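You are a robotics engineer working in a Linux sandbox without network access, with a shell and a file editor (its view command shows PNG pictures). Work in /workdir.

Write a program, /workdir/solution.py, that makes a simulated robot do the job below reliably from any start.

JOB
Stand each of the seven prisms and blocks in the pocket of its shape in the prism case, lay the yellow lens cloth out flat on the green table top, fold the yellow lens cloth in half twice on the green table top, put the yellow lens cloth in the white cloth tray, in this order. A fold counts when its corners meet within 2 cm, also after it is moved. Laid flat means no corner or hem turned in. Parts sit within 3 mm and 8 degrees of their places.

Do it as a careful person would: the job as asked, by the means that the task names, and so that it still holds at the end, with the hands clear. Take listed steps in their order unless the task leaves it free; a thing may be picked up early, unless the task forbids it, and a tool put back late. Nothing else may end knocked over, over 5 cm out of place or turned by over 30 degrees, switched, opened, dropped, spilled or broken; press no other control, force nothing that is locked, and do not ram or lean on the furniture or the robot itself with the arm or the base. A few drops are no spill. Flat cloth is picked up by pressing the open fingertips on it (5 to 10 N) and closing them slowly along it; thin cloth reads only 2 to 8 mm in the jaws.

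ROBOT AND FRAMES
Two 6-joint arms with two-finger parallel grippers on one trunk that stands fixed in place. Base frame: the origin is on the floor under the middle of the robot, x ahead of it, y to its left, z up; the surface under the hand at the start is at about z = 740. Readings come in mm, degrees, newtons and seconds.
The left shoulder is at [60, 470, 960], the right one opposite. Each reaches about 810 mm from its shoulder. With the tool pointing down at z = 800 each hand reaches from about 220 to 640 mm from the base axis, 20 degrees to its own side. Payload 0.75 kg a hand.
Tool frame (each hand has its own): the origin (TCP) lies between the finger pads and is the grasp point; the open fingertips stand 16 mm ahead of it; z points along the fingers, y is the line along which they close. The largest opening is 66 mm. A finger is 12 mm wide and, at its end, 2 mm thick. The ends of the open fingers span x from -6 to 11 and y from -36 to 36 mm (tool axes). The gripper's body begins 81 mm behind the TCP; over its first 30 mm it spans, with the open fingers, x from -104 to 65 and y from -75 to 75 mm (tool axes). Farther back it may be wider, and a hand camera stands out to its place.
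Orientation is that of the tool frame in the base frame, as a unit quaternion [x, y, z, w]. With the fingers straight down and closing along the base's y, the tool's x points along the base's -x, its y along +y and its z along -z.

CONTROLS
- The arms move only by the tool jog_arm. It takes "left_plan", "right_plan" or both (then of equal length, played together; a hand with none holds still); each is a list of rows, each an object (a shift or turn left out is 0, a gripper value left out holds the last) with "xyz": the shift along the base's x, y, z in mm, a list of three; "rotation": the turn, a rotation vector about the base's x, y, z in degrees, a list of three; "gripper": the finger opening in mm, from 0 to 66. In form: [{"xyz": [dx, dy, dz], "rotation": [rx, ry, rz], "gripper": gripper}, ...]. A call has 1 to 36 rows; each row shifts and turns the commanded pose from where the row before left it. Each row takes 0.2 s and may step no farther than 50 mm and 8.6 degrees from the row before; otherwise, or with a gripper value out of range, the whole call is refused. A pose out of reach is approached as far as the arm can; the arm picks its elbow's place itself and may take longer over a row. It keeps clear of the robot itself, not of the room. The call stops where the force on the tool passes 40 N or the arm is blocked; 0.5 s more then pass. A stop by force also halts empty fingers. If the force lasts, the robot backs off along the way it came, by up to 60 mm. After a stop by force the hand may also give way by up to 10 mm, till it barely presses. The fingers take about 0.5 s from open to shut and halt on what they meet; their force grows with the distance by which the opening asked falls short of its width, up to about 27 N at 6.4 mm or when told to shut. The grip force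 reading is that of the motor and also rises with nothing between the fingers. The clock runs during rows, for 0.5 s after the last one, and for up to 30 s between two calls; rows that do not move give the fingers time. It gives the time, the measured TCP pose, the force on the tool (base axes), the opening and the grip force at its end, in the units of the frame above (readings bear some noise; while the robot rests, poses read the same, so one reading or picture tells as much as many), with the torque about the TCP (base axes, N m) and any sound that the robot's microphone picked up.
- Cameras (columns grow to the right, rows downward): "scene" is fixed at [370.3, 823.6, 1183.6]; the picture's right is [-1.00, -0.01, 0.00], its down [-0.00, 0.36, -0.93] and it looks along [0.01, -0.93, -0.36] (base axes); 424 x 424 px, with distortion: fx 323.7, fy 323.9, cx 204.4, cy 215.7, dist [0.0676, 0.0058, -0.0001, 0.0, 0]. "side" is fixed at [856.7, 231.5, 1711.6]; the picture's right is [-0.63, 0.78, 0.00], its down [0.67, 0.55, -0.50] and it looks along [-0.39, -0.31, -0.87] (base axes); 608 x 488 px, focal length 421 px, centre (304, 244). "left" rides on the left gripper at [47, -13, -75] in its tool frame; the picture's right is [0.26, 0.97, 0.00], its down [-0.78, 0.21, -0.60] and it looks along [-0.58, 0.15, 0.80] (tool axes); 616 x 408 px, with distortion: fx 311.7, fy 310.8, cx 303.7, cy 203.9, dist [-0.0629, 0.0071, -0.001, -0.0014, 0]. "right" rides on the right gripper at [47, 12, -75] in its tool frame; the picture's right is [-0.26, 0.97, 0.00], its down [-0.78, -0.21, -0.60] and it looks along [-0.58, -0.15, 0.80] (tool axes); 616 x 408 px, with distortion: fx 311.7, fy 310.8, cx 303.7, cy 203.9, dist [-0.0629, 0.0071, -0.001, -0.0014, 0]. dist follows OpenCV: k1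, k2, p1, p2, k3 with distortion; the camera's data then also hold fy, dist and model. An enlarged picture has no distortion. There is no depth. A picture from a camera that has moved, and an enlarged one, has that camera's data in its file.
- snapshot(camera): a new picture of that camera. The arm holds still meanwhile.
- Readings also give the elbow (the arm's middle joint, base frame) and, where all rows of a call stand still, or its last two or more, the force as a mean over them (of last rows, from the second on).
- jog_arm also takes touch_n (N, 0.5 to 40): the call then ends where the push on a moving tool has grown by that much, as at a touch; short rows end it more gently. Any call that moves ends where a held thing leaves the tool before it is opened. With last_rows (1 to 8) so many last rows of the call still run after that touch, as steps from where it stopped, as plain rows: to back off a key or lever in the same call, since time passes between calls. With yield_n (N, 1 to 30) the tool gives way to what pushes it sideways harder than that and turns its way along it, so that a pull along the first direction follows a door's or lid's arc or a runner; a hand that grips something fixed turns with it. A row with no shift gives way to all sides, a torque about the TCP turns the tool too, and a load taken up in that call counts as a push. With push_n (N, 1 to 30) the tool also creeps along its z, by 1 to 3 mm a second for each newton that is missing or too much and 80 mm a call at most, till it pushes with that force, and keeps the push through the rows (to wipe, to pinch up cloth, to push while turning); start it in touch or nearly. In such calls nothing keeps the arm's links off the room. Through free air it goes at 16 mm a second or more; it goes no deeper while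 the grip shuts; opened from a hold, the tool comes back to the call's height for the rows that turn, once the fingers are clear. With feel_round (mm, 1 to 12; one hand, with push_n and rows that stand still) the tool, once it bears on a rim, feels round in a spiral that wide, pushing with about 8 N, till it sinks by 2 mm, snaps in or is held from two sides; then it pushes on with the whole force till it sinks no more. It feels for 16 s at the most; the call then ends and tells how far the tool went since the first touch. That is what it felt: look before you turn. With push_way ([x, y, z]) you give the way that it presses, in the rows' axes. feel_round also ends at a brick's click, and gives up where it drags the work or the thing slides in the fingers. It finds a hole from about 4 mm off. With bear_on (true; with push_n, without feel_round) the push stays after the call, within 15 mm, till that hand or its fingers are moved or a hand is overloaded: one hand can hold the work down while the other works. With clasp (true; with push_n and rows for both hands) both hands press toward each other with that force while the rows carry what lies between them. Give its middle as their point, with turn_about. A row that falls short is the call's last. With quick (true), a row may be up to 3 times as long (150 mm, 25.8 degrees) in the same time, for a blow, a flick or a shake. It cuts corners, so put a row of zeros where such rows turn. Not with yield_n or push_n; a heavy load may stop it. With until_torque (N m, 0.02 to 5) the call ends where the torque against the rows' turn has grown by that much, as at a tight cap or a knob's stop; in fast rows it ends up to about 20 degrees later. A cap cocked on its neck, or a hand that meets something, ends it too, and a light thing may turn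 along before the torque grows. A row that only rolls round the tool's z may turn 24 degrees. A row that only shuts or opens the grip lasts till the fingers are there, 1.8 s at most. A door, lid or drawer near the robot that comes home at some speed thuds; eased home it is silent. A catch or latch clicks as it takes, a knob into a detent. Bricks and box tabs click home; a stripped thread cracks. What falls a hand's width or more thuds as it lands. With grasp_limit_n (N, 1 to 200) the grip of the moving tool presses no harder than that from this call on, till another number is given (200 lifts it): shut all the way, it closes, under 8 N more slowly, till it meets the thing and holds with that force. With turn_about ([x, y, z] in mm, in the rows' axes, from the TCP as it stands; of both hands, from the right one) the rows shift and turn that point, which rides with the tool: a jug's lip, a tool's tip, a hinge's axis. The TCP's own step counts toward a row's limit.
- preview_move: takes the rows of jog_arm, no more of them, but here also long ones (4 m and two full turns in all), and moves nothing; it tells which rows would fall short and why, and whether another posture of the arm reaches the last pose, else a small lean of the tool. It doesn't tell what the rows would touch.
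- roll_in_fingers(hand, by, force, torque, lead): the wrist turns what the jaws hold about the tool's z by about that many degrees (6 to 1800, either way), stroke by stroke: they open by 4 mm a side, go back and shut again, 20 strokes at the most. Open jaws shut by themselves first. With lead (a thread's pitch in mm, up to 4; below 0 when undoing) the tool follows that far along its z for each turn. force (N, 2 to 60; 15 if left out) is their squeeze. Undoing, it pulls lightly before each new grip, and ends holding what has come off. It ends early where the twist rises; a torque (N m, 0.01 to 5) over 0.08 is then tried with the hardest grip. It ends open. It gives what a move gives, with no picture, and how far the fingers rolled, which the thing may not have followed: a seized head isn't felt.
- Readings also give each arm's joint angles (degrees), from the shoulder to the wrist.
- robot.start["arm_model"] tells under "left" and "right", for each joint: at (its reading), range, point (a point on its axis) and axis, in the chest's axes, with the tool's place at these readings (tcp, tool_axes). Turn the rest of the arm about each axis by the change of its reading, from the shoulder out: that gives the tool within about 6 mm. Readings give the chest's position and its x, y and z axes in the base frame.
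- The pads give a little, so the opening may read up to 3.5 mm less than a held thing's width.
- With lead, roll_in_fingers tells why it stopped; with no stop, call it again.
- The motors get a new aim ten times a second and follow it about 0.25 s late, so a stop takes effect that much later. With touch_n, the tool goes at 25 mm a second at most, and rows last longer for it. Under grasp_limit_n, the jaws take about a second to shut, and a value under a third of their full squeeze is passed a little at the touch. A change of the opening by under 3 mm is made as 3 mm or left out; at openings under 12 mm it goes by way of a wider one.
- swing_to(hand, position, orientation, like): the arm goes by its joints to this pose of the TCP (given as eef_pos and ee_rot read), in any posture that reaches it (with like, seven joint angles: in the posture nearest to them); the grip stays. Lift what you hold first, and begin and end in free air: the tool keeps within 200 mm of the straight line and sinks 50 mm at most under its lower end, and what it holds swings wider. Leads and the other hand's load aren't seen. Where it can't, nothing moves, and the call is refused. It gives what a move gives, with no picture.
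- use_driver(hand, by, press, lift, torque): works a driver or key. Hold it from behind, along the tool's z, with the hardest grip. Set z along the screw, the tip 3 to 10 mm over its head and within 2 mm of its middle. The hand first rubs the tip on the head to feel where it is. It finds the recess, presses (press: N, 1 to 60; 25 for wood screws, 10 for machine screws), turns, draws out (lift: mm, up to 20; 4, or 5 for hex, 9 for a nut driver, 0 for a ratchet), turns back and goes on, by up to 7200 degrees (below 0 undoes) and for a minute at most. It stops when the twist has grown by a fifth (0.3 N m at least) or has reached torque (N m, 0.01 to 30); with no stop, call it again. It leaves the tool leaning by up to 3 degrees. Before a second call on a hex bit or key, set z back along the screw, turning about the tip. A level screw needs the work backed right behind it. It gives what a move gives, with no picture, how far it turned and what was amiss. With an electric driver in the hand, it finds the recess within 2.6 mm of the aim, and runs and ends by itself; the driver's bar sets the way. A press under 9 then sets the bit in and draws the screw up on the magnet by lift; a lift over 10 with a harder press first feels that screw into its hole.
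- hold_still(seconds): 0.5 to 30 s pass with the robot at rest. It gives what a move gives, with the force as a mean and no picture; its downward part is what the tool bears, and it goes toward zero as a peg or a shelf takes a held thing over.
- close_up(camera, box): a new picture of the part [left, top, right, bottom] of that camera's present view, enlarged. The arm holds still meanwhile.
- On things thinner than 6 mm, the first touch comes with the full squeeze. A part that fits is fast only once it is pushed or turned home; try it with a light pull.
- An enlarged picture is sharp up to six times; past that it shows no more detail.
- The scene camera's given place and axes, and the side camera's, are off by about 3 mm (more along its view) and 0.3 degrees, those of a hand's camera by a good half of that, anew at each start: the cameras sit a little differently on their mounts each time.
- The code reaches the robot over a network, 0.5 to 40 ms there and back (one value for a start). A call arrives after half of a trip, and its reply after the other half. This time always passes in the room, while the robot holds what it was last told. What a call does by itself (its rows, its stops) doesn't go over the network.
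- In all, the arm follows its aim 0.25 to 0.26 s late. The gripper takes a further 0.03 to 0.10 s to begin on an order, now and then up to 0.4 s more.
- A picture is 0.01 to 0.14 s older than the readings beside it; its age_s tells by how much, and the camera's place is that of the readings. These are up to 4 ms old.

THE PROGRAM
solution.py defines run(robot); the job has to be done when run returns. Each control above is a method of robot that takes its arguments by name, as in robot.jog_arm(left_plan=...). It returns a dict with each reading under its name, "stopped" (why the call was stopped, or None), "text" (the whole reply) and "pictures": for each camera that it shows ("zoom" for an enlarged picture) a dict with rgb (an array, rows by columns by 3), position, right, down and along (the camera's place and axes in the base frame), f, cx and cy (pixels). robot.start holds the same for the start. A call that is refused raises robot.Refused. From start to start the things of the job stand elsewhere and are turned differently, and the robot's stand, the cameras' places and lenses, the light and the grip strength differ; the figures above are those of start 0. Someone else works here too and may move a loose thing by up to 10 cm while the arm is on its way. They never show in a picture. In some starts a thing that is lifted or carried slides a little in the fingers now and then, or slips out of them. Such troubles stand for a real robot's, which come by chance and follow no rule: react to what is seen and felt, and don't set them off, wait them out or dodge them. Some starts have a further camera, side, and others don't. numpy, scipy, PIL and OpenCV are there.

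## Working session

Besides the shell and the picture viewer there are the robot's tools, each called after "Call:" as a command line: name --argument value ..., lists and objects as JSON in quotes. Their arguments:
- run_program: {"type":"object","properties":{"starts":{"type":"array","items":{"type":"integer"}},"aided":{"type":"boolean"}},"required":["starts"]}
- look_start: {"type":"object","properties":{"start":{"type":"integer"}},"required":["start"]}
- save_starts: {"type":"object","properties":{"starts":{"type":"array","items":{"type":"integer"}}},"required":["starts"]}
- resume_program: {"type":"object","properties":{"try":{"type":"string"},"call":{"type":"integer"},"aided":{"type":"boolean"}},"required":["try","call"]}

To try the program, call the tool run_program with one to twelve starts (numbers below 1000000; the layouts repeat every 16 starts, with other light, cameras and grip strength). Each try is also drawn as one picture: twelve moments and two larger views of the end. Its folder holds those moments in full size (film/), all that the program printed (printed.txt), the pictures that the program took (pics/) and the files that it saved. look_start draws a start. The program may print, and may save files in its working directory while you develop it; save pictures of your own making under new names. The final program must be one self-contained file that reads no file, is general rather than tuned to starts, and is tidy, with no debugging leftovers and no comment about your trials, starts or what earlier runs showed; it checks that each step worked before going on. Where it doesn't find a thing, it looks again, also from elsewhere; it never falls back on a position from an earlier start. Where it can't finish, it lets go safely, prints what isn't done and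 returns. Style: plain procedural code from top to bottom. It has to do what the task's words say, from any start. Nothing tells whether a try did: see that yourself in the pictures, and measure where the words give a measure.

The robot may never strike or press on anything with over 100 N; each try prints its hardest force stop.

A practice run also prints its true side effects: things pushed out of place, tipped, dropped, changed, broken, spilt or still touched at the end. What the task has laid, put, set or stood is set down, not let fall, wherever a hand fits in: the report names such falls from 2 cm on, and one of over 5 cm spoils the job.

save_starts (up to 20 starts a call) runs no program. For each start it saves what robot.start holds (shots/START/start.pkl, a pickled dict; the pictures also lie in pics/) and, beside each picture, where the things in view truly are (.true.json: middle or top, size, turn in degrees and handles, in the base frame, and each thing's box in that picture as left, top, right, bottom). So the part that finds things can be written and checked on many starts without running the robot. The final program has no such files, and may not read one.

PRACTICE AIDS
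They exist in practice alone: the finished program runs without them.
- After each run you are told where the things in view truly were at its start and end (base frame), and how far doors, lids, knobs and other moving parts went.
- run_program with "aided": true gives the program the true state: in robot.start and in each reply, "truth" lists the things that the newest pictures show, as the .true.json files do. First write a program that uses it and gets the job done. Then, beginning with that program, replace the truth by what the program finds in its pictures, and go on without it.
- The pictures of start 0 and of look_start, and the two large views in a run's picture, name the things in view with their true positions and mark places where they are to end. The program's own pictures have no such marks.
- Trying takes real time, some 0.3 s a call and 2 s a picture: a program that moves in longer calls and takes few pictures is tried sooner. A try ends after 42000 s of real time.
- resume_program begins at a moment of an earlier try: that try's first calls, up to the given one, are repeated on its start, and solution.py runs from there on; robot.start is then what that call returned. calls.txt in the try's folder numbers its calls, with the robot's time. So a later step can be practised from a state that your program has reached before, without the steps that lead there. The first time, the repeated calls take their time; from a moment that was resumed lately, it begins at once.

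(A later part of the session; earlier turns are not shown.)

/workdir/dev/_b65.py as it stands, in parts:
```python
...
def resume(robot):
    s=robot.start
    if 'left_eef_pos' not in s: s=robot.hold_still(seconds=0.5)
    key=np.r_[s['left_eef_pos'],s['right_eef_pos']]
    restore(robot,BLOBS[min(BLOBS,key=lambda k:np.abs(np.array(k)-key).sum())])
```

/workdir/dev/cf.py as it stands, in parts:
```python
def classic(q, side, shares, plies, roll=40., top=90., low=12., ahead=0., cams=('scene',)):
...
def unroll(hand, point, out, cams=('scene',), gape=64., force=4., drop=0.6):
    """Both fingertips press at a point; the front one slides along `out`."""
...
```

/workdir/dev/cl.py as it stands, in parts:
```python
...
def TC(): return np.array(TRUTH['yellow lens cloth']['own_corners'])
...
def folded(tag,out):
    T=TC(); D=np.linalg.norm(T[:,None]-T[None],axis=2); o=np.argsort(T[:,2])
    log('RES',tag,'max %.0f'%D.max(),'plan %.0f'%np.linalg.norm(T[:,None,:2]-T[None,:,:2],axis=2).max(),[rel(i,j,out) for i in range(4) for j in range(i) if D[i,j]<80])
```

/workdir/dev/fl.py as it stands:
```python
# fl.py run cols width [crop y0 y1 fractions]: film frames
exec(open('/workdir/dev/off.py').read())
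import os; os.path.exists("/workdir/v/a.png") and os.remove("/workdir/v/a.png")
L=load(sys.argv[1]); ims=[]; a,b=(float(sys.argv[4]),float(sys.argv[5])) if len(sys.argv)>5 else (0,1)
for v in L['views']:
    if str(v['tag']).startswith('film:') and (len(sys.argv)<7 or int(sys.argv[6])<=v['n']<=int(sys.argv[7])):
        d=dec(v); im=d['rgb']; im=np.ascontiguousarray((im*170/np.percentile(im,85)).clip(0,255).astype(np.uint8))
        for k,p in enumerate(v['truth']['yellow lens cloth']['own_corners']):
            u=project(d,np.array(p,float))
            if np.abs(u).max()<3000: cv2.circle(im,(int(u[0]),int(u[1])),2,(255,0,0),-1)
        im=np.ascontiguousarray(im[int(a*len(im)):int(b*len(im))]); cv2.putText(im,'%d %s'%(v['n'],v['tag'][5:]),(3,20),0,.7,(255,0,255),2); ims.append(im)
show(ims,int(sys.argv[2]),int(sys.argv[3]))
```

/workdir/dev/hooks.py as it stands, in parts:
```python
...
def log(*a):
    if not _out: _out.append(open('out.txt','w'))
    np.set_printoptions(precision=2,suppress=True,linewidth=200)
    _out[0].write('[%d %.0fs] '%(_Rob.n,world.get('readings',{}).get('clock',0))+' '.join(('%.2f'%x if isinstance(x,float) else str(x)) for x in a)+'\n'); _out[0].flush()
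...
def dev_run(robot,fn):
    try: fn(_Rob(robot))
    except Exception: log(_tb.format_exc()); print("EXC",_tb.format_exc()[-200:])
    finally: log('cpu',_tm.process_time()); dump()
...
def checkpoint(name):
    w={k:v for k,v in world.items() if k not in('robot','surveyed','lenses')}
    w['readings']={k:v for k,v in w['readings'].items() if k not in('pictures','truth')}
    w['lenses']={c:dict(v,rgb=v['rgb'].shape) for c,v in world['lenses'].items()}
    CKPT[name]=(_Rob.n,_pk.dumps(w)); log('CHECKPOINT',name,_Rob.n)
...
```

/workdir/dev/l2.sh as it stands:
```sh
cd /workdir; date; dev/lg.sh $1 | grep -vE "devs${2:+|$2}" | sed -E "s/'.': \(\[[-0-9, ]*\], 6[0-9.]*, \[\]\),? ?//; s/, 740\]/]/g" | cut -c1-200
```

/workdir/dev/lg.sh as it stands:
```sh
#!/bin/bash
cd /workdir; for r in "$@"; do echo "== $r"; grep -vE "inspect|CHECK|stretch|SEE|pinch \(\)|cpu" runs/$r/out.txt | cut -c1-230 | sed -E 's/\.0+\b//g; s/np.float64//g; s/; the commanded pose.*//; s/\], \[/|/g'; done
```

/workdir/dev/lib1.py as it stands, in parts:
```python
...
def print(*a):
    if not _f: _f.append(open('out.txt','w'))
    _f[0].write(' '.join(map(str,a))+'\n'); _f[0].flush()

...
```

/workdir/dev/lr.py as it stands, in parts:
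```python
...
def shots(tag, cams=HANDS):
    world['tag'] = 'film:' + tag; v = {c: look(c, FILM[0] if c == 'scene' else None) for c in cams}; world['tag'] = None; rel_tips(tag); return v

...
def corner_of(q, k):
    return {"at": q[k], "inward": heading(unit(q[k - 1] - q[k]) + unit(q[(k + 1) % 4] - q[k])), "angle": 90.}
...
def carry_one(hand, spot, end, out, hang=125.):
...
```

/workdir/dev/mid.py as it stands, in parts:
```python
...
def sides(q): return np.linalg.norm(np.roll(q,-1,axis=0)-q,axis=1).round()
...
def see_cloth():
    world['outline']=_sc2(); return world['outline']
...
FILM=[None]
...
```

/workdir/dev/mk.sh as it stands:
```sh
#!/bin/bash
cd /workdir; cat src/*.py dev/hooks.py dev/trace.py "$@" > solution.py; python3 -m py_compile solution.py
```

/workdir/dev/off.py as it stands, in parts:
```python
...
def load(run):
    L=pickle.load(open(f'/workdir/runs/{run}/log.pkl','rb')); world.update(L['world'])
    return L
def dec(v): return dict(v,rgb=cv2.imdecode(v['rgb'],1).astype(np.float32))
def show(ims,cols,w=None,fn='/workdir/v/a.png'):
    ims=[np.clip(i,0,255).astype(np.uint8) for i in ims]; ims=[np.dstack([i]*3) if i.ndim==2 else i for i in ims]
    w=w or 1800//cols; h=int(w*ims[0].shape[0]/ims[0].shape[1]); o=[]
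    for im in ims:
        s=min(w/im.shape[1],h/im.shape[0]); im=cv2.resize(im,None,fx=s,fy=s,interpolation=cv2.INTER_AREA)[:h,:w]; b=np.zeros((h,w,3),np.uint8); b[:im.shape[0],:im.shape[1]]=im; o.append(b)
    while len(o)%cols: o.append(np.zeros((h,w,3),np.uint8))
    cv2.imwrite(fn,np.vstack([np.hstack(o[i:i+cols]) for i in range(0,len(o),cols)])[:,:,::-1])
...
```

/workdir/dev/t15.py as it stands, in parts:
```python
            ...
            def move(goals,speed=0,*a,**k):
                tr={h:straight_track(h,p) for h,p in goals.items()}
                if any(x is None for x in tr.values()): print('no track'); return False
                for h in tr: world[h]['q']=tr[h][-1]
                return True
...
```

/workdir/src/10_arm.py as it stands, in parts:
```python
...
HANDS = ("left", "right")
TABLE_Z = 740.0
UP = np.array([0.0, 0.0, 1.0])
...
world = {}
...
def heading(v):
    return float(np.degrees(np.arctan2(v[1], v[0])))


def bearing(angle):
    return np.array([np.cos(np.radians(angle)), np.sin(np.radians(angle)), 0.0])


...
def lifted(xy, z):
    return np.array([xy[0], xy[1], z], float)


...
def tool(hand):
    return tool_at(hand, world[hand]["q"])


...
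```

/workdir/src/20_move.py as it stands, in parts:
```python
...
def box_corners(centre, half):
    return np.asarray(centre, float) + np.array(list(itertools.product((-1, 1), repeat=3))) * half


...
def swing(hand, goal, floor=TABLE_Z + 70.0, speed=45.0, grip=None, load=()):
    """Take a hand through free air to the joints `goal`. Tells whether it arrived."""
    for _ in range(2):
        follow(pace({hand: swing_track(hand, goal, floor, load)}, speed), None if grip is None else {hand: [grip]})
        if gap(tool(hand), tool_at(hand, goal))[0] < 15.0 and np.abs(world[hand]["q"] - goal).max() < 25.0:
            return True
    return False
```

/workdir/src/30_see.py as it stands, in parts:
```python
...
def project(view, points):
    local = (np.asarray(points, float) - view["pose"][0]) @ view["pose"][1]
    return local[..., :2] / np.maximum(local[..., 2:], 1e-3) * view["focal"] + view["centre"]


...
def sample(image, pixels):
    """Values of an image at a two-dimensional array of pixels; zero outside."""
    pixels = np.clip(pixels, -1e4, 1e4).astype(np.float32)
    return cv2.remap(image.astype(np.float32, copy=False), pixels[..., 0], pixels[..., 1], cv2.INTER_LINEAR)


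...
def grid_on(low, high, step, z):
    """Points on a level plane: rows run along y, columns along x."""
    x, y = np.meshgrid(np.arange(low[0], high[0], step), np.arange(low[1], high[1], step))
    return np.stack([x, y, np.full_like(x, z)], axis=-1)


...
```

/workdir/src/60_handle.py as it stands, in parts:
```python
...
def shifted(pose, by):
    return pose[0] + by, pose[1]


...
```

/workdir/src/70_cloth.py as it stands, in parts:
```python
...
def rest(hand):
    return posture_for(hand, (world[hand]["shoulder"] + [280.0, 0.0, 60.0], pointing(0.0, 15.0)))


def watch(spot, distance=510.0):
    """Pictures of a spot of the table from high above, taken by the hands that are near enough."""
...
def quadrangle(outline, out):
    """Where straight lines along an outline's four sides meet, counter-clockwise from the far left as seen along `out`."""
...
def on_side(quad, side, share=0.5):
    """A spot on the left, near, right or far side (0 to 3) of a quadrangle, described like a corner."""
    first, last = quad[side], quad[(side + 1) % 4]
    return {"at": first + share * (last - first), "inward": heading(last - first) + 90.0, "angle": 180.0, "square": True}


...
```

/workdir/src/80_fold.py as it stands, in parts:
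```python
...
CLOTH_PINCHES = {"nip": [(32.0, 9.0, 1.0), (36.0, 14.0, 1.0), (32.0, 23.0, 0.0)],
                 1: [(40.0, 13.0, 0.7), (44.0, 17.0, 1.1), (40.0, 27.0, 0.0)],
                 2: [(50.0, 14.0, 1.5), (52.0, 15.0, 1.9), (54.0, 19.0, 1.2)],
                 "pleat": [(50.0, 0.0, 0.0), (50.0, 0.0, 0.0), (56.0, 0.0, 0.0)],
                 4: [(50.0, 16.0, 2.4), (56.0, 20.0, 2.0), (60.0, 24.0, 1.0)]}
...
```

```bash
cd /workdir; dev/l2.sh 066_start37; python3 dev/fl.py 066_start37 4 420
```

```text
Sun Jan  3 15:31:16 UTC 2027
== 066_start37
[207 303s] PINCH l 4 19 off 0 lean 15 ang 180 k1 d71 z0 new open 3.10
[207 303s] pins {'left': [51, 12, 0]}
[208 303s]   tips pinched {'l': ([419, -1, 744], 3.1, [(1, [55, 33, -3]), (2, [55, 25, 23])]), }
[208 303s] RES pinched max 44 plan 37 ['1/0: -27 -25 -25', '2/0: -19 -25 +1', '2/1: +8 -0 +26', '3/0: -1 -5 -7', '3/1: +26 +20 +18', '3/2: +18 +20 -8']
[210 306s]   tips hanging {'l': ([393, -37, 885], 2.9, [(1, [44, 40, -7]), (2, [62, 9, 25])]), }
[210 306s] RES hanging max 73 plan 70 ['1/0: -64 -29 -20', '2/0: -33 -11 +12', '2/1: +31 +18 +32', '3/0: -18 +3 -1', '3/1: +46 +32 +19', '3/2: +15 +14 -13']
[212 310s]   tips down {'l': ([397, 39, 748], 2.9, [(1, [55, 30, -7]), (2, [59, 18, 22])]), }
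[212 310s] RES down max 37 plan 29 ['1/0: -19 -22 -23', '2/0: -7 -18 +6', '2/1: +12 +4 +29', '3/0: -3 -4 -7', '3/1: +16 +18 +16', '3/2: +4 +14 -13']
[215 314s]   tips released {'l': ([397, 55, 783], 35.9, []), }
[215 314s] RES released max 22 plan 21 ['1/0: -10 -19 -4', '2/0: -10 -18 +2', '2/1: +0 +1 +6', '3/0: +3 -4 -4', '3/1: +13 +15 +0', '3/2: +13 +14 -6']
[218 317s] [[469, 63|319, 68|303, -60|451, -78]] [150. 129. 148. 143.]
[218 317s] RES end max 22 plan 21 ['1/0: -10 -19 -4', '2/0: -10 -18 +2', '2/1: +0 +1 +6', '3/0: +3 -4 -4', '3/1: +13 +15 +0', '3/2: +13 +14 -6']
[225 332s] PINCH l 4 19 off 0 lean 15 ang 180 k1 d64 z0 new open 3.10
[225 332s] pins {'left': [54, 10, 0]}
[226 332s]   tips pinched {'l': ([402, 7, 744], 3.1, [(1, [43, 42, 0]), (2, [34, 35, 27]), (3, [58, 30, 24])]), }
[226 332s] RES pinched max 57 plan 43 ['1/0: -27 -30 -40', '2/0: -20 -39 -13', '2/1: +7 -9 +27', '3/0: -16 -14 -16', '3/1: +12 +15 +24', '3/2: +4 +24 -3']
[228 335s]   tips hanging {'l': ([396, -33, 887], 3.1, [(1, [21, 45, 10]), (2, [34, 36, 27]), (3, [47, 39, 21])]), }
[228 335s] RES hanging max 69 plan 67 ['1/0: -33 -58 -17', '2/0: -24 -45 +0', '2/1: +9 +13 +17', '3/0: -27 -32 -6', '3/1: +6 +26 +11', '3/2: -3 +13 -6']
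[230 339s]   tips down {'l': ([399, 38, 749], 3.1, [(1, [39, 43, -4]), (2, [39, 36, 22]), (3, [54, 37, 16])]), }
[230 339s] RES down max 55 plan 47 ['1/0: -27 -38 -30', '2/0: -20 -38 -4', '2/1: +7 +0 +26', '3/0: -21 -23 -10', '3/1: +6 +15 +20', '3/2: -1 +15 -6']
[233 343s]   tips released {'l': ([400, 54, 786], 36.1, []), }
[233 343s] RES released max 20 plan 20 ['1/0: -3 -13 -1', '2/0: -6 -19 +0', '2/1: -3 -6 +1', '3/0: +1 -2 -1', '3/1: +4 +11 +0', '3/2: +7 +17 -1']
[236 346s] [[466, 83|325, 70|316, -50|466, -61]] [141. 121. 151. 144.]
[236 346s] RES end max 20 plan 20 ['1/0: -3 -13 -1', '2/0: -6 -19 +0', '2/1: -3 -6 +1', '3/0: +1 -2 -1', '3/1: +4 +11 +0', '3/2: +7 +17 -1']
[244 362s] PINCH l 4 19 off 0 lean 15 ang 180 k2 d58 z1 used open 3.10
[244 362s] pins {'left': [53, 10, 0]}
[245 362s]   tips pinched {'l': ([410, 23, 744], 3.1, [(1, [35, 46, -2]), (2, [46, 30, 43])]), }
[245 362s] RES pinched max 63 plan 47 ['1/0: -31 -35 -41', '2/0: -14 -26 +4', '2/1: +17 +10 +45', '3/0: -18 -10 -9', '3/1: +13 +25 +32', '3/2: -4 +15 -13']
[247 365s]   tips hanging {'l': ([394, -30, 885], 2.9, [(1, [19, 46, 9]), (2, [24, 43, 28]), (3, [31, 49, 8])]), }
[247 365s] RES hanging max 70 plan 69 ['1/0: -30 -62 -10', '2/0: -27 -57 +9', '2/1: +3 +5 +19', '3/0: -33 -50 -11', '3/1: -3 +12 -1', '3/2: -6 +7 -20']
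[249 370s]   tips down {'l': ([398, 38, 749], 2.9, [(1, [41, 42, -5]), (2, [47, 30, 39])]), }
[249 370s] RES down max 57 plan 48 ['1/0: -28 -39 -31', '2/0: -16 -33 +13', '2/1: +12 +6 +44', '3/0: -19 -17 -7', '3/1: +9 +22 +24', '3/2: -3 +16 -20']
[252 374s]   tips released {'l': ([401, 53, 786], 36.1, []), }
[252 374s] RES released max 32 plan 32 ['1/0: -15 -19 -2', '2/0: -18 -26 -2', '2/1: -3 -7 +0', '3/0: -6 -7 -2', '3/1: +9 +12 +0', '3/2: +12 +19 +0']
[255 377s] [[471, 80|326, 76|312, -49|460, -62]] [145. 126. 149. 143.]
[255 377s] RES end max 32 plan 32 ['1/0: -15 -19 -2', '2/0: -18 -26 -2', '2/1: -3 -7 +0', '3/0: -6 -7 -2', '3/1: +9 +12 +0', '3/2: +12 +19 +0']
```

View /workdir/v/a.png

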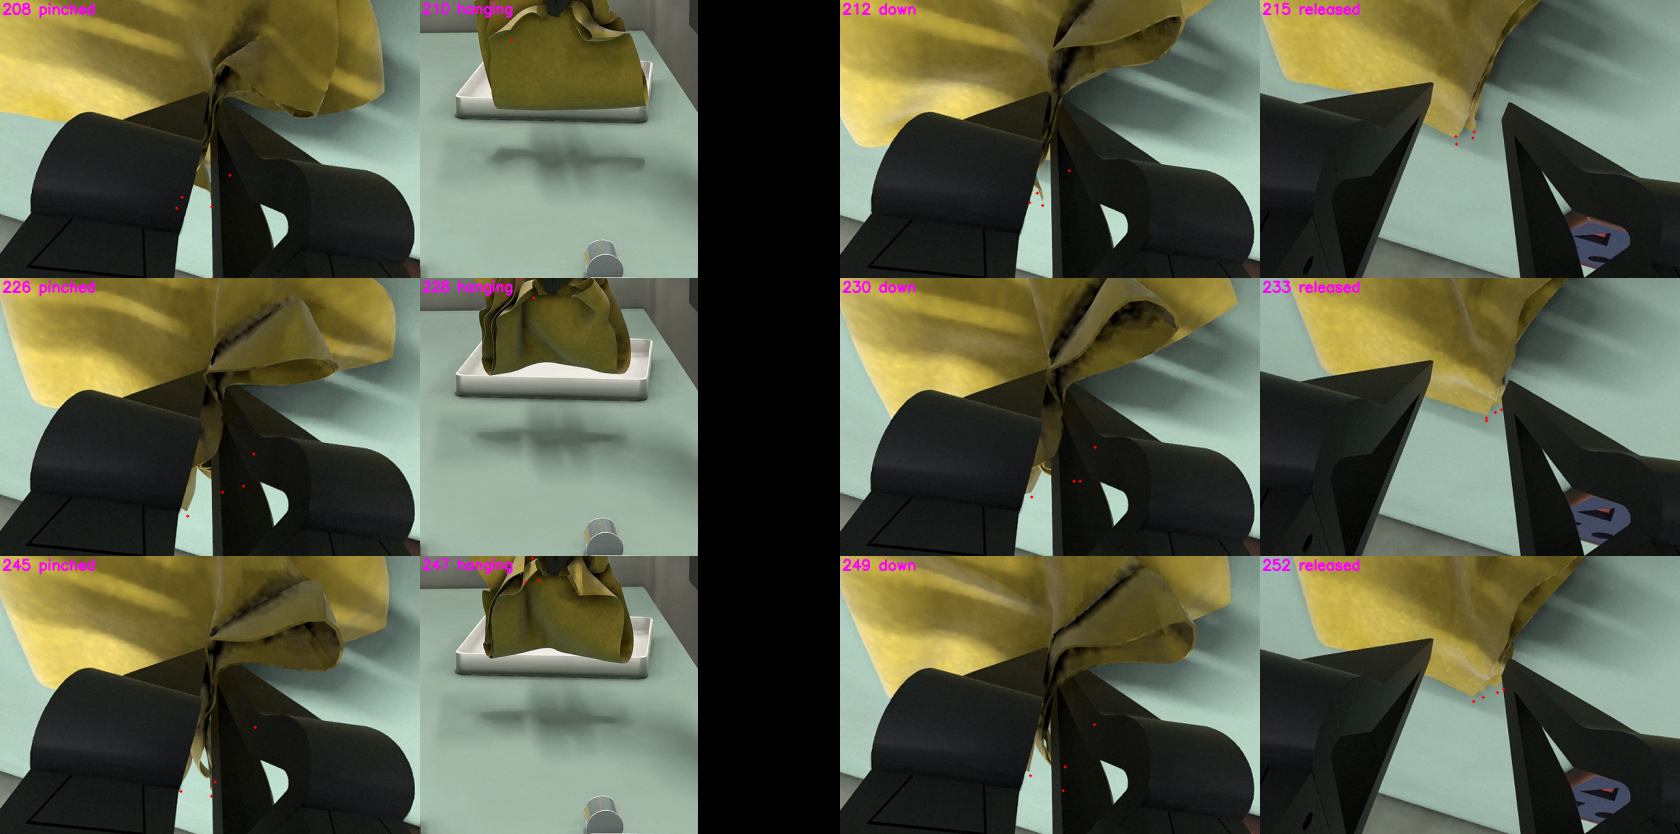

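```bash
cd /workdir; cat > dev/e58.py <<'E'
def main(robot):
    resume(robot); FILM[0]=box_corners([400,20,820],[110,110,100]); CLOTH_PINCHES[4]=[(60.,22.,1.9),(60.,24.,2.2),(60.,26.,1.)]
    for n in range(3):
        q=quadrangle(world['outline'],0.); out=bearing(-135.)
        carry_one('left',corner_of(q,0),np.array([445.,60.,740.]),out,hang=160.)
        world['cloth']=np.array([400.,0.,740.]); q=quadrangle(see_cloth(),0.); log(q.round().tolist(),sides(q),TC().tolist())
def run(robot): dev_run(robot,main)
E
dev/mk.sh dev/_b65.py dev/cl.py dev/mid.py dev/lr.py dev/cf.py dev/e58.py
```

```text
(no output)
```

Call:
resume_program --try "065_start37" --call 200 --aided true

```text
start 37: the program ran to its end; ended at 381 s after 54 calls; force stops 0; side effects: optics tray was pushed out of place; picture: runs/067_start37/film.png
truly, at the start (base frame, mm): prism case middle [575.0, 342.0, 749.0], turned 96.0 degrees; triangular prism middle [302.0, 299.0, 761.0], turned -60.0 degrees; half round block middle [307.0, 475.0, 761.0], turned -98.0 degrees; right angle prism middle [348.0, 543.0, 758.0], turned 105.0 degrees; oblong block middle [300.0, 366.0, 761.0], turned -161.0 degrees; round rod lens middle [375.0, 251.0, 753.0], turned -180.0 degrees; splitter cube middle [413.0, 430.0, 758.0], turned -81.0 degrees; trapezoid prism middle [366.0, 344.0, 761.0], turned -5.0 degrees; yellow lens cloth middle [595.0, -212.0, 760.0], its own corners [[570.0, -127.0, 741.0], [598.0, -208.0, 740.0], [661.0, -331.0, 741.0], [571.0, -242.0, 765.0]], 19% lying open; green table top top [635.0, 350.0, 740.0], turned -90.0 degrees; white cloth tray inside top [394.0, -195.0, 743.0], turned -98.0 degrees; black pad middle [335.0, 400.0, 743.0], turned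 -90.0 degrees; white cloth tray middle [394.0, -195.0, 752.0], turned -98.0 degrees
truly, at the end (base frame, mm): prism case middle [575.0, 342.0, 749.0], turned 96.0 degrees; triangular prism middle [302.0, 299.0, 761.0], turned -60.0 degrees; half round block middle [307.0, 475.0, 761.0], turned -98.0 degrees; right angle prism middle [348.0, 543.0, 758.0], turned 105.0 degrees; oblong block middle [300.0, 366.0, 761.0], turned -161.0 degrees; round rod lens middle [375.0, 251.0, 753.0], turned -180.0 degrees; splitter cube middle [413.0, 430.0, 758.0], turned -81.0 degrees; trapezoid prism middle [366.0, 344.0, 761.0], turned -5.0 degrees; yellow lens cloth middle [420.0, 35.0, 745.0], its own corners [[504.0, 65.0, 757.0], [462.0, 69.0, 747.0], [474.0, 92.0, 742.0], [491.0, 63.0, 741.0]], 25% lying open; green table top top [635.0, 350.0, 740.0], turned -90.0 degrees; white cloth tray inside top [376.0, -301.0, 743.0], turned -99.0 degrees; white cloth tray middle [376.0, -301.0, 752.0], turned -99.0 degrees
```

```bash
cd /workdir; dev/l2.sh 067_start37 tips; python3 dev/fl.py 067_start37 4 380
```

```text
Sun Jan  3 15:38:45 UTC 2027
== 067_start37
[207 303s] PINCH l 4 22 off 0 lean 15 ang 90 k1 d8 z0 new open 2.90
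[207 303s] pins {'left': [47, 7, 0]}
[208 303s] RES pinched max 40 plan 29 ['1/0: +7 -15 -30', '2/0: +5 -8 -17', '2/1: -2 +7 +13', '3/0: -2 +13 -2', '3/1: -8 +27 +28', '3/2: -7 +20 +15']
[210 306s] RES hanging max 41 plan 30 ['1/0: +7 -16 -30', '2/0: +5 -8 -16', '2/1: -2 +8 +14', '3/0: -2 +13 -3', '3/1: -9 +29 +27', '3/2: -7 +21 +13']
[212 312s] RES down max 41 plan 30 ['1/0: +7 -14 -31', '2/0: +5 -8 -17', '2/1: -2 +6 +14', '3/0: -1 +14 -3', '3/1: -8 +28 +28', '3/2: -6 +22 +14']
[215 316s] RES released max 32 plan 30 ['1/0: +8 -28 -13', '2/0: -2 -22 -11', '2/1: -11 +6 +2', '3/0: -1 +1 -7', '3/1: -9 +29 +6', '3/2: +1 +23 +4']
[218 319s] [[478, 83|332, 116|304, -26|448, -62]] [150. 145. 148. 148.] [[479, 63, 754|453, 77, 741|465, 80, 743|480, 63, 747]]
[225 334s] PINCH l 4 22 off 0 lean 15 ang 90 k2 d12 z2 used open 3.10
[225 334s] pins {'left': [46, 12, 0]}
[226 334s] RES pinched max 53 plan 32 ['1/0: +7 -31 -42', '2/0: +7 -30 -38', '2/1: -1 +1 +4', '3/0: +0 -4 -20', '3/1: -7 +27 +22', '3/2: -7 +27 +18']
[228 337s] RES hanging max 54 plan 34 ['1/0: +5 -33 -42', '2/0: +4 -32 -38', '2/1: -1 +1 +4', '3/0: -3 -6 -21', '3/1: -8 +28 +21', '3/2: -6 +26 +17']
[230 343s] RES down max 54 plan 32 ['1/0: +6 -32 -43', '2/0: +4 -31 -39', '2/1: -2 +1 +4', '3/0: -2 -5 -21', '3/1: -8 +27 +22', '3/2: -6 +26 +18']
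[233 347s] RES released max 45 plan 43 ['1/0: +33 -28 -12', '2/0: -2 -30 -12', '2/1: -35 -2 +0', '3/0: +10 -3 -12', '3/1: -23 +25 +0', '3/2: +12 +28 +0']
[236 350s] [[485, 96|337, 123|320, -22|467, -46]] [150. 146. 149. 143.] [[491, 81, 753|448, 78, 741|471, 104, 741|482, 76, 741]]
[243 365s] PINCH l 4 22 off 0 lean 15 ang 90 k2 d14 z0 used open 3.40
[243 365s] pins {'left': [48, 13, 0]}
[244 365s] RES pinched max 59 plan 35 ['1/0: +18 -18 -48', '2/0: +17 -31 -47', '2/1: -1 -13 +1', '3/0: -5 -3 -24', '3/1: -22 +15 +24', '3/2: -22 +28 +23']
[246 368s] RES hanging max 60 plan 43 ['1/0: +12 -28 -44', '2/0: +11 -41 -43', '2/1: -1 -13 +1', '3/0: -8 -8 -22', '3/1: -20 +20 +22', '3/2: -19 +33 +21']
[248 374s] RES down max 60 plan 41 ['1/0: +16 -25 -45', '2/0: +16 -38 -44', '2/1: -1 -13 +1', '3/0: -4 -6 -22', '3/1: -21 +19 +23', '3/2: -20 +33 +22']
[251 378s] RES released max 43 plan 42 ['1/0: +27 -33 -10', '2/0: +2 -40 -15', '2/1: -25 -8 -5', '3/0: +11 -8 -16', '3/1: -16 +25 -6', '3/2: +8 +33 -1']
[254 381s] [[500, 68|367, 135|321, -7|461, -57]] [149. 150. 149. 131.] [[504, 65, 757|462, 69, 747|474, 92, 742|491, 63, 741]]
```

View /workdir/v/a.png

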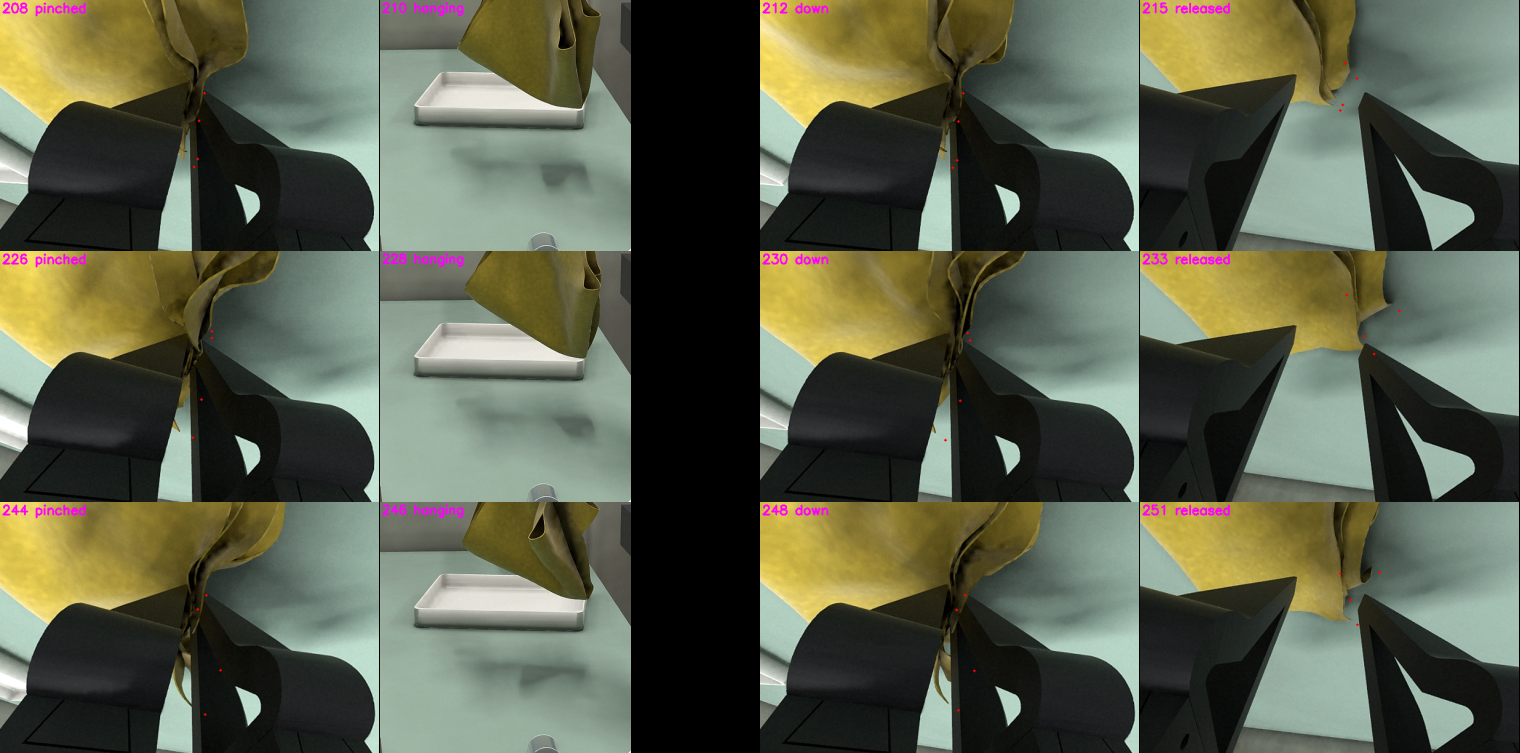

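```bash
cd /workdir; cat > dev/e59.py <<'E'
def main(robot):
    resume(robot); q=quadrangle(see_cloth(),0.); log(q.round().tolist(),sides(q),TC().tolist()); FILM[0]=box_corners(lifted(q.mean(0),790),[170,170,50])
    opts=[]
    for h in HANDS:
        for s in range(4):
            a,b=(np.linalg.norm(on_side(q,k%4)['at']-world[h]['shoulder'][:2]) for k in (s,s+2)); log(h,s,a,b)
            if b<750: opts.append((a,h,s))
    _,h,s=min(opts); out=bearing(on_side(q,s)['inward']); goal=lifted(on_side(q,(s+2)%4)['at'],TABLE_Z)
    classic(q,s,{h:.5},1,roll=0.,ahead=6.); checkpoint('flap')
    o=HANDS[h=='left']; swing(h,rest(h))
    world['tag']='film:top'; watch(goal-70*out,380.); world['tag']=None
    h=min(HANDS,key=lambda h:np.linalg.norm(goal-80*out-world[h]['shoulder'])); swing(HANDS[h=='left'],rest(HANDS[h=='left']))
    unroll(h,goal-95*out,out,drop=.8)
    move({h:[shifted(tool(h),6*UP),shifted(tool(h),9*UP+40*out),shifted(tool(h),35*UP+55*out)]},10.); shots('swept',(h,'scene')); folded('swept',heading(out))
    world['tag']='film:top'; watch(goal-70*out,380.); world['tag']=None
def run(robot): dev_run(robot,main)
E
dev/mk.sh dev/_b42.py dev/cl.py dev/mid.py dev/lr.py dev/cf.py dev/e59.py
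```

```text
(no output)
```

Call:
resume_program --try "042_start37" --call 86 --aided true

```text
start 37: the program ran to its end; ended at 225 s after 56 calls; force stops 2, the hardest at 40 N; side effects: optics tray was pushed out of place; picture: runs/068_start37/film.png
truly, at the start (base frame, mm): prism case middle [575.0, 342.0, 749.0], turned 96.0 degrees; triangular prism middle [302.0, 299.0, 761.0], turned -60.0 degrees; half round block middle [307.0, 475.0, 761.0], turned -98.0 degrees; right angle prism middle [348.0, 543.0, 758.0], turned 105.0 degrees; oblong block middle [300.0, 366.0, 761.0], turned -161.0 degrees; round rod lens middle [375.0, 251.0, 753.0], turned -180.0 degrees; splitter cube middle [413.0, 430.0, 758.0], turned -81.0 degrees; trapezoid prism middle [366.0, 344.0, 761.0], turned -5.0 degrees; yellow lens cloth middle [595.0, -212.0, 760.0], its own corners [[570.0, -127.0, 741.0], [598.0, -208.0, 740.0], [661.0, -331.0, 741.0], [571.0, -242.0, 765.0]], 19% lying open; green table top top [635.0, 350.0, 740.0], turned -90.0 degrees; white cloth tray inside top [394.0, -195.0, 743.0], turned -98.0 degrees; black pad middle [335.0, 400.0, 743.0], turned -90.0 degrees; white cloth tray middle [394.0, -195.0, 752.0], turned -98.0 degrees
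truly, at the end (base frame, mm): prism case middle [575.0, 342.0, 749.0], turned 96.0 degrees; triangular prism middle [302.0, 299.0, 761.0], turned -60.0 degrees; half round block middle [307.0, 475.0, 761.0], turned -98.0 degrees; right angle prism middle [348.0, 543.0, 758.0], turned 105.0 degrees; oblong block middle [300.0, 366.0, 761.0], turned -161.0 degrees; round rod lens middle [375.0, 251.0, 753.0], turned -180.0 degrees; splitter cube middle [413.0, 430.0, 758.0], turned -81.0 degrees; trapezoid prism middle [366.0, 344.0, 761.0], turned -5.0 degrees; yellow lens cloth middle [405.0, -118.0, 746.0], its own corners [[257.0, -184.0, 741.0], [384.0, -66.0, 741.0], [502.0, -69.0, 746.0], [546.0, -183.0, 751.0]], 44% lying open; green table top top [635.0, 350.0, 740.0], turned -90.0 degrees; white cloth tray inside top [376.0, -301.0, 743.0], turned -99.0 degrees; white cloth tray middle [376.0, -301.0, 752.0], turned -99.0 degrees
```

```bash
cd /workdir; dev/l2.sh 068_start37 tips; python3 dev/fl.py 068_start37 6 300
```

```text
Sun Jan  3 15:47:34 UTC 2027
== 068_start37
[89 164s] [[533, 151|247, 137|250, -146|535, -140]] [287. 283. 285. 291.] [[254, -148, 741|255, 143, 741|544, 146, 754|546, -133, 751]]
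[89 164s] left 0 464.04 697.59
[89 164s] left 1 510.98 663.73
[89 164s] left 2 697.59 464.04
[89 164s] left 3 663.73 510.98
[89 164s] right 0 697.19 466.68
[89 164s] right 1 501.99 671.97
[89 164s] right 2 466.68 697.19
[89 164s] right 3 671.97 501.99
[96 178s] PINCH l 1 13 off 0 lean 0 ang 180 k1 d135 z0 new open 1.90
[96 178s] pins {'left': [37, 6, 0]}
[98 178s] [[254, -147, 741|268, 146, 741|542, 148, 751|546, -133, 751]]
[101 180s] [[254, -150, 741|299, 136, 741|504, 139, 741|546, -133, 751]]
[104 182s] [[254, -150, 741|376, 53, 741|454, 45, 741|546, -133, 751]]
[107 185s] [[253, -154, 741|383, -3, 741|504, -18, 752|545, -135, 751]]
[112 188s] RES opened max 292 plan 292 []
[114 188s] RES away max 292 plan 292 []
[119 199s] STOPPED jog_arm stopped in row 2 (right hand): the force on the tool passed its limit at 40 N (the readings are from after the stop) (hand on the other arm); the comm
[131 213s]    pressed [[254, -155, 741|378, 0, 741|505, -19, 749|543, -135, 751]]
[134 217s]    opened [[257, -186, 741|384, -45, 741|503, -57, 747|547, -171, 751]]
[137 220s] RES swept max 289 plan 289 []
[140 224s] STOPPED jog_arm stopped in row 2 (right hand): the force on the tool passed its limit at 40 N (the readings are from after the stop) (hand on the other arm); the comm
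```

View /workdir/v/a.png

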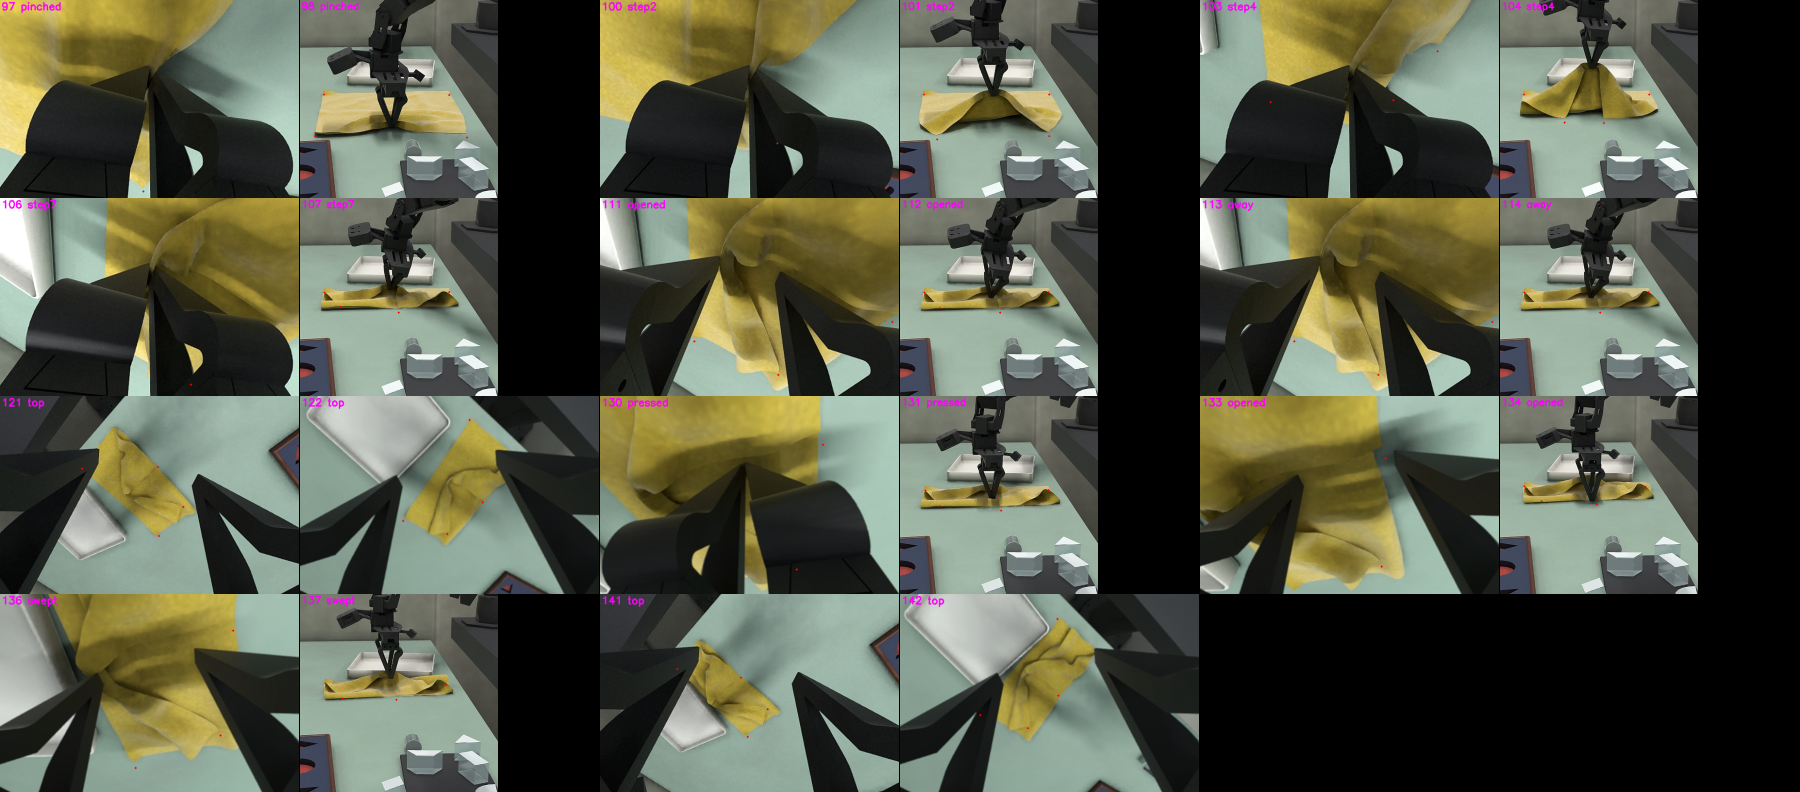

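```bash
cd /workdir; grep -vE "inspect|CHECK|cpu" runs/056_start37/out.txt | head -32 | cut -c1-330; python3 dev/fl.py 056_start37 4 400 0 1 0 118
```

```text
[89 164s] SEE area 0.92 [287. 285. 288. 293.] 6.41 ([[254, -148, 741], [255, 143, 741], [544, 146, 754], [546, -133, 751]], 0.97, 754.0)
[89 164s] [[533.0, 151.0], [247.0, 136.0], [250.0, -147.0], [536.0, -140.0]] [400.   0. 740.] [ 370. -302.  743.] [567.88 339.59 757.  ]
[97 177s] EARLY 5.20 2.10
[98 177s] STOPPED jog_arm stopped in row 2 (left hand): the held thing left the tool; the commanded pose is now the measured one
[98 179s] PINCH r 1 13 off 0 lean 15 ang 180 k3 d32 z10 used open 2.10
[98 179s] PINCH l 1 13 off 0 lean 15 ang 180 k2 d33 z13 used open 1.70
[98 179s] pinch () -> True open 1.7 2.1
[98 179s] pins {'right': [27.0, -4.0, 0.0], 'left': [27.0, 4.0, 0.0]}
[99 179s]   tips pinched {'l': ([508, 109, 744], 1.7, [(2, [19, 31, 2])]), 'r': ([509, -98, 740], 2.1, [(3, [29, -26, 11])])}
[99 179s] inset 25.79 spin -30.68 {'right': (90.6841049194336, 15), 'left': (-89.3158950805664, 15)}
[99 179s] devs [[(0,0,0),(0,0,0)],[(0,0,0),(0,0,0)],[(0,10,0),(0,0,0)],[(0,20,0),(0,0,0)],[(0,30,0),(0,0,0)],[(0,45,20),(0,0,0)],[(0,45,20),(0,0,0)],[(0,30,20),(0,0,0)],[(0,0,0),(0,0,0)],[(0,0,0),(0,0,0)]]
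[103 187s]   tips look0 {'l': ([408, 139, 877], 1.7, [(2, [30, 28, 1])]), 'r': ([301, -38, 875], 1.9, [(3, [8, -34, 5])])}
[103 187s] goal 0 [404.4, -147.3, 740.0] (None, [401.4, -136.0])
[103 187s] goal 1 [550.3, 105.3, 740.0] ([547.8, 92.3], None)
[103 187s] [[404, -151, 741], [559, 96, 741], [438, 167, 878], [309, -72, 880]]
[103 187s] devs [[(0,0,0),(0,0,0)],[(0,0,0),(0,0,0)]]
[107 190s]   tips look1 {'l': ([471, 102, 801], 1.7, [(2, [32, 25, 0])]), 'r': ([357, -72, 795], 1.9, [(3, [8, -34, 5])])}
[107 190s] goal 0 [401.4, -136.0, 740.0] (None, None)
[107 190s] goal 1 [547.8, 92.3, 740.0] ([549.4, 92.9], None)
[107 190s] [[403, -150, 741], [559, 96, 741], [503, 127, 801], [365, -106, 800]]
[107 190s] devs [[(0,10,0),(0,0,0)],[(0,10,0),(0,0,0)]]
[111 195s]   tips down {'l': ([514, 78, 747], 1.7, [(1, [50, 15, -6]), (2, [32, 22, 2])]), 'r': ([401, -96, 748], 1.9, [(0, [4, -54, -7]), (3, [7, -34, 6])])}
[114 198s]   tips lifted {'l': ([528, 68, 774], 35.7, [(1, [38, 21, -33]), (2, [28, 26, -32])]), 'r': ([414, -104, 776], 36.1, [(0, [-9, -46, -35]), (3, [-3, -31, -30])])}
[114 198s] RES released max 288 plan 288 ['2/1: +11 +1 +1', '3/0: +3 -16 +5']
[117 202s] SEE area 0.46 [138. 291. 136. 283.] 14.14 ([[405, -150, 741], [566, 89, 741], [556, 94, 742], [411, -135, 746]], 0.51, 756.0)
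[117 202s] QUAD [144. 293. 142. 297.]
[117 202s] RES fold1 max 288 plan 288 ['2/1: -11 -1 +1', '3/0: -2 +16 +5']
[125 215s] PINCH l 2 16 off 10 lean 30 ang 180 k3 d128 z5 used open 3.40
[125 215s] PINCH r 2 16 off 0 lean -30 ang 180 k0 d43 z0 new open 4.40
[125 215s] pinch () -> True open 3.4 4.4
[125 215s] pins {'left': [31.0, -3.0, 0.0], 'right': [41.0, 5.0, 0.0]}
[126 215s]   tips pinched {'l': ([313, -58, 746], 3.4, []), 'r': ([386, -91, 740], 4.4, [(0, [31, -31, 8]), (3, [28, -29, 18])])}
```

View /workdir/v/a.png

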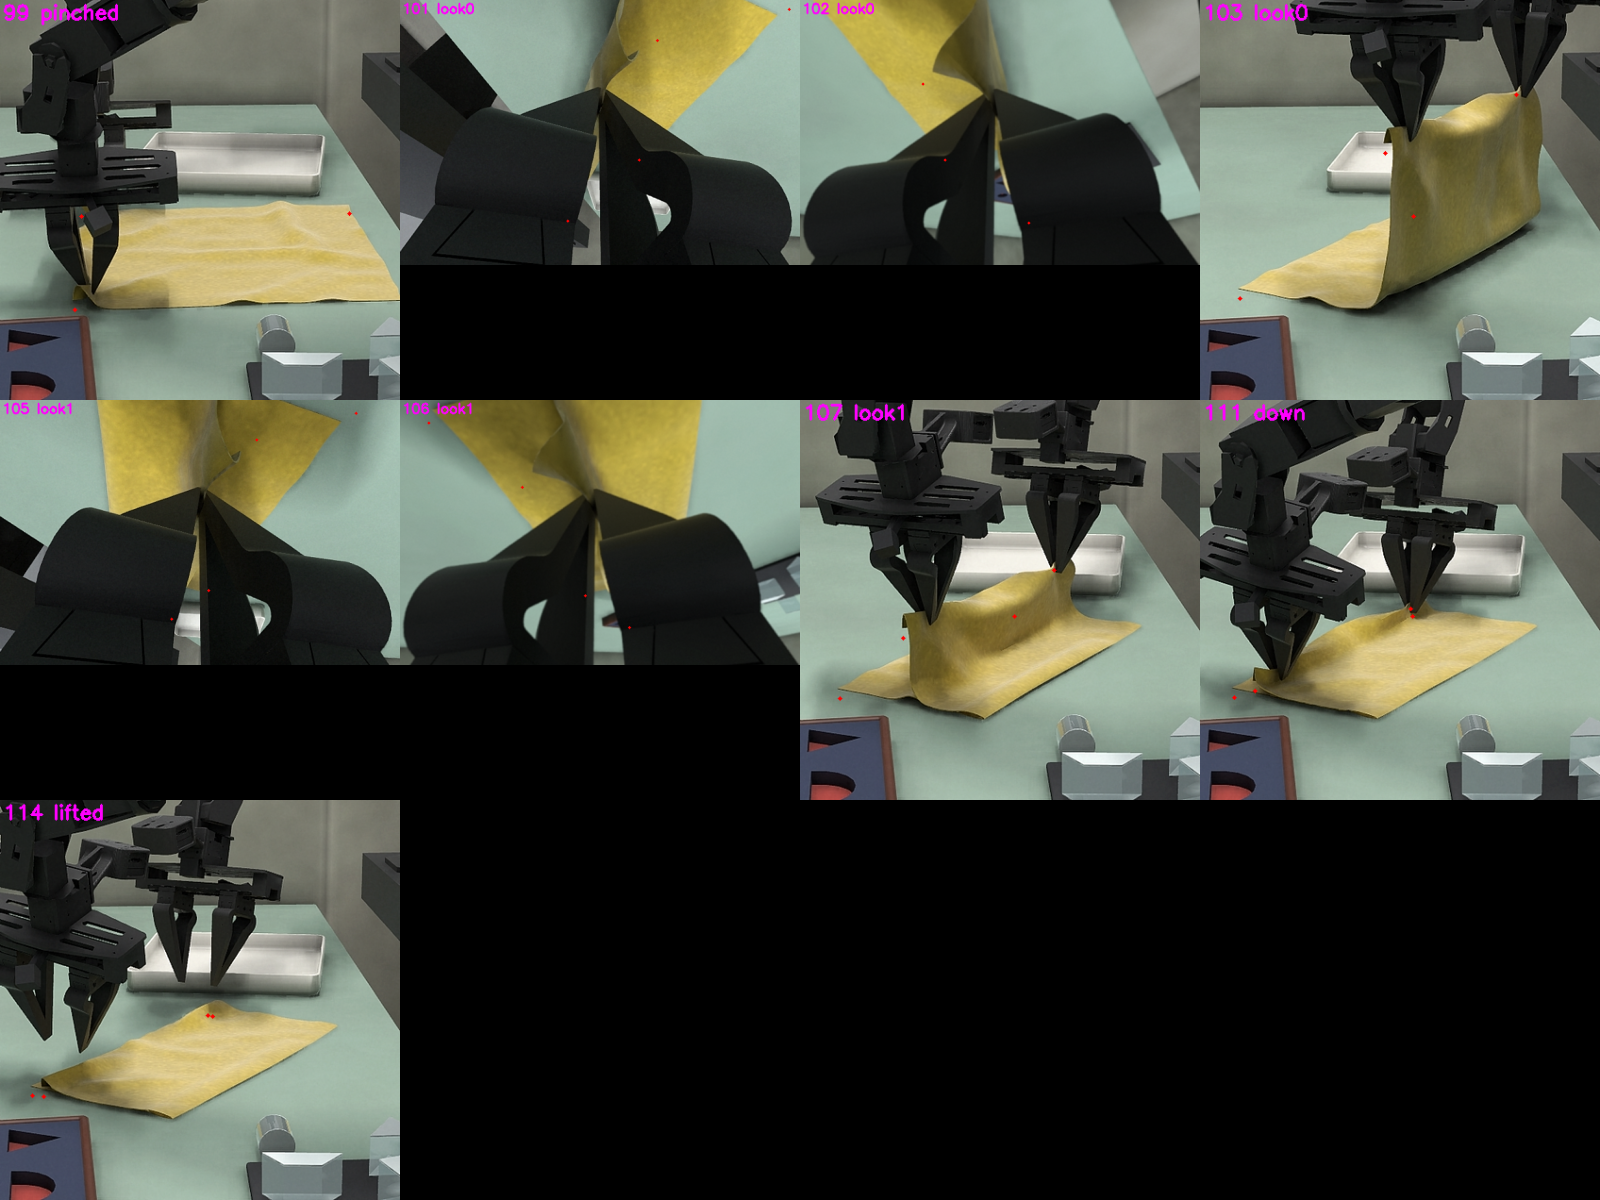

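```bash
cd /workdir; cat > /tmp/a.py <<'E'
exec(open('/workdir/dev/off.py').read())
import glob
ims=[]
for r in sorted(glob.glob('/workdir/runs/042_*')):
    L=load(r.split('/')[-1]); vs=[v for v in L['views'] if v['tag']=='watch'][-2:]; t=vs[-1]['truth']['yellow lens cloth']; T=np.array(t['own_corners'])
    print(r[-7:],t['lies_open'],t['top_z'],np.linalg.norm(np.roll(T,-1,0)-T,axis=1).round(),T[:,2]-741, T[:,0].round())
    if t['lies_open']>.9:
        d=dec(vs[0]); G=grid_on(T[:,:2].mean(0)-190,T[:,:2].mean(0)+190,1.,741.5)
        im=sample(d['rgb'],project(d,G)); ims.append((im*170/np.percentile(im,85)).clip(0,255).astype(np.uint8))
show(ims,5,380)
E
python3 /tmp/a.py
```

```text
start32 0.38 772.0 [259. 208. 186. 130.] [ 0. 10.  0.  0.] [400. 657. 449. 365.]
start33 0.69 771.0 [256. 266. 225.  98.] [22.  0.  0. 18.] [386. 536. 290. 349.]
start34 0.36 768.0 [117. 164.  20. 162.] [ 0. 13.  3.  0.] [369. 400. 523. 530.]
start35 0.42 774.0 [186.  91. 239.  47.] [ 0. 13. 19.  0.] [393. 558. 636. 440.]
start36 0.55 770.0 [210. 254.  48. 285.] [ 1.  0. 16.  0.] [254. 446. 287. 242.]
start37 0.61 769.0 [294. 252. 269.  57.] [0. 0. 0. 7.] [226. 273. 498. 267.]
start38 0.34 769.0 [113. 214.  54. 145.] [ 0. 15.  0.  2.] [406. 379. 588. 534.]
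start39 0.38 776.0 [133. 234. 281. 134.] [ 8. 35.  1. 21.] [265. 383. 520. 398.]
start40 0.33 770.0 [174.  23. 149.  31.] [ 1.  2.  0. -1.] [390. 553. 550. 418.]
start41 0.51 755.0 [274.  48. 279.  45.] [ 0. 10.  0.  0.] [271. 276. 288. 256.]
start42 0.46 761.0 [ 47. 285.  45. 268.] [19.  0.  2.  7.] [298. 255. 238. 279.]
start43 0.29 779.0 [163. 145.  10.  41.] [0. 9. 3. 5.] [618. 467. 583. 591.]Traceback (most recent call last):
  File "/tmp/a.py", line 10, in <module>
    show(ims,5,380)
    ~~~~^^^^^^^^^^^
  File "<string>", line 13, in show
IndexError: list index out of range
```

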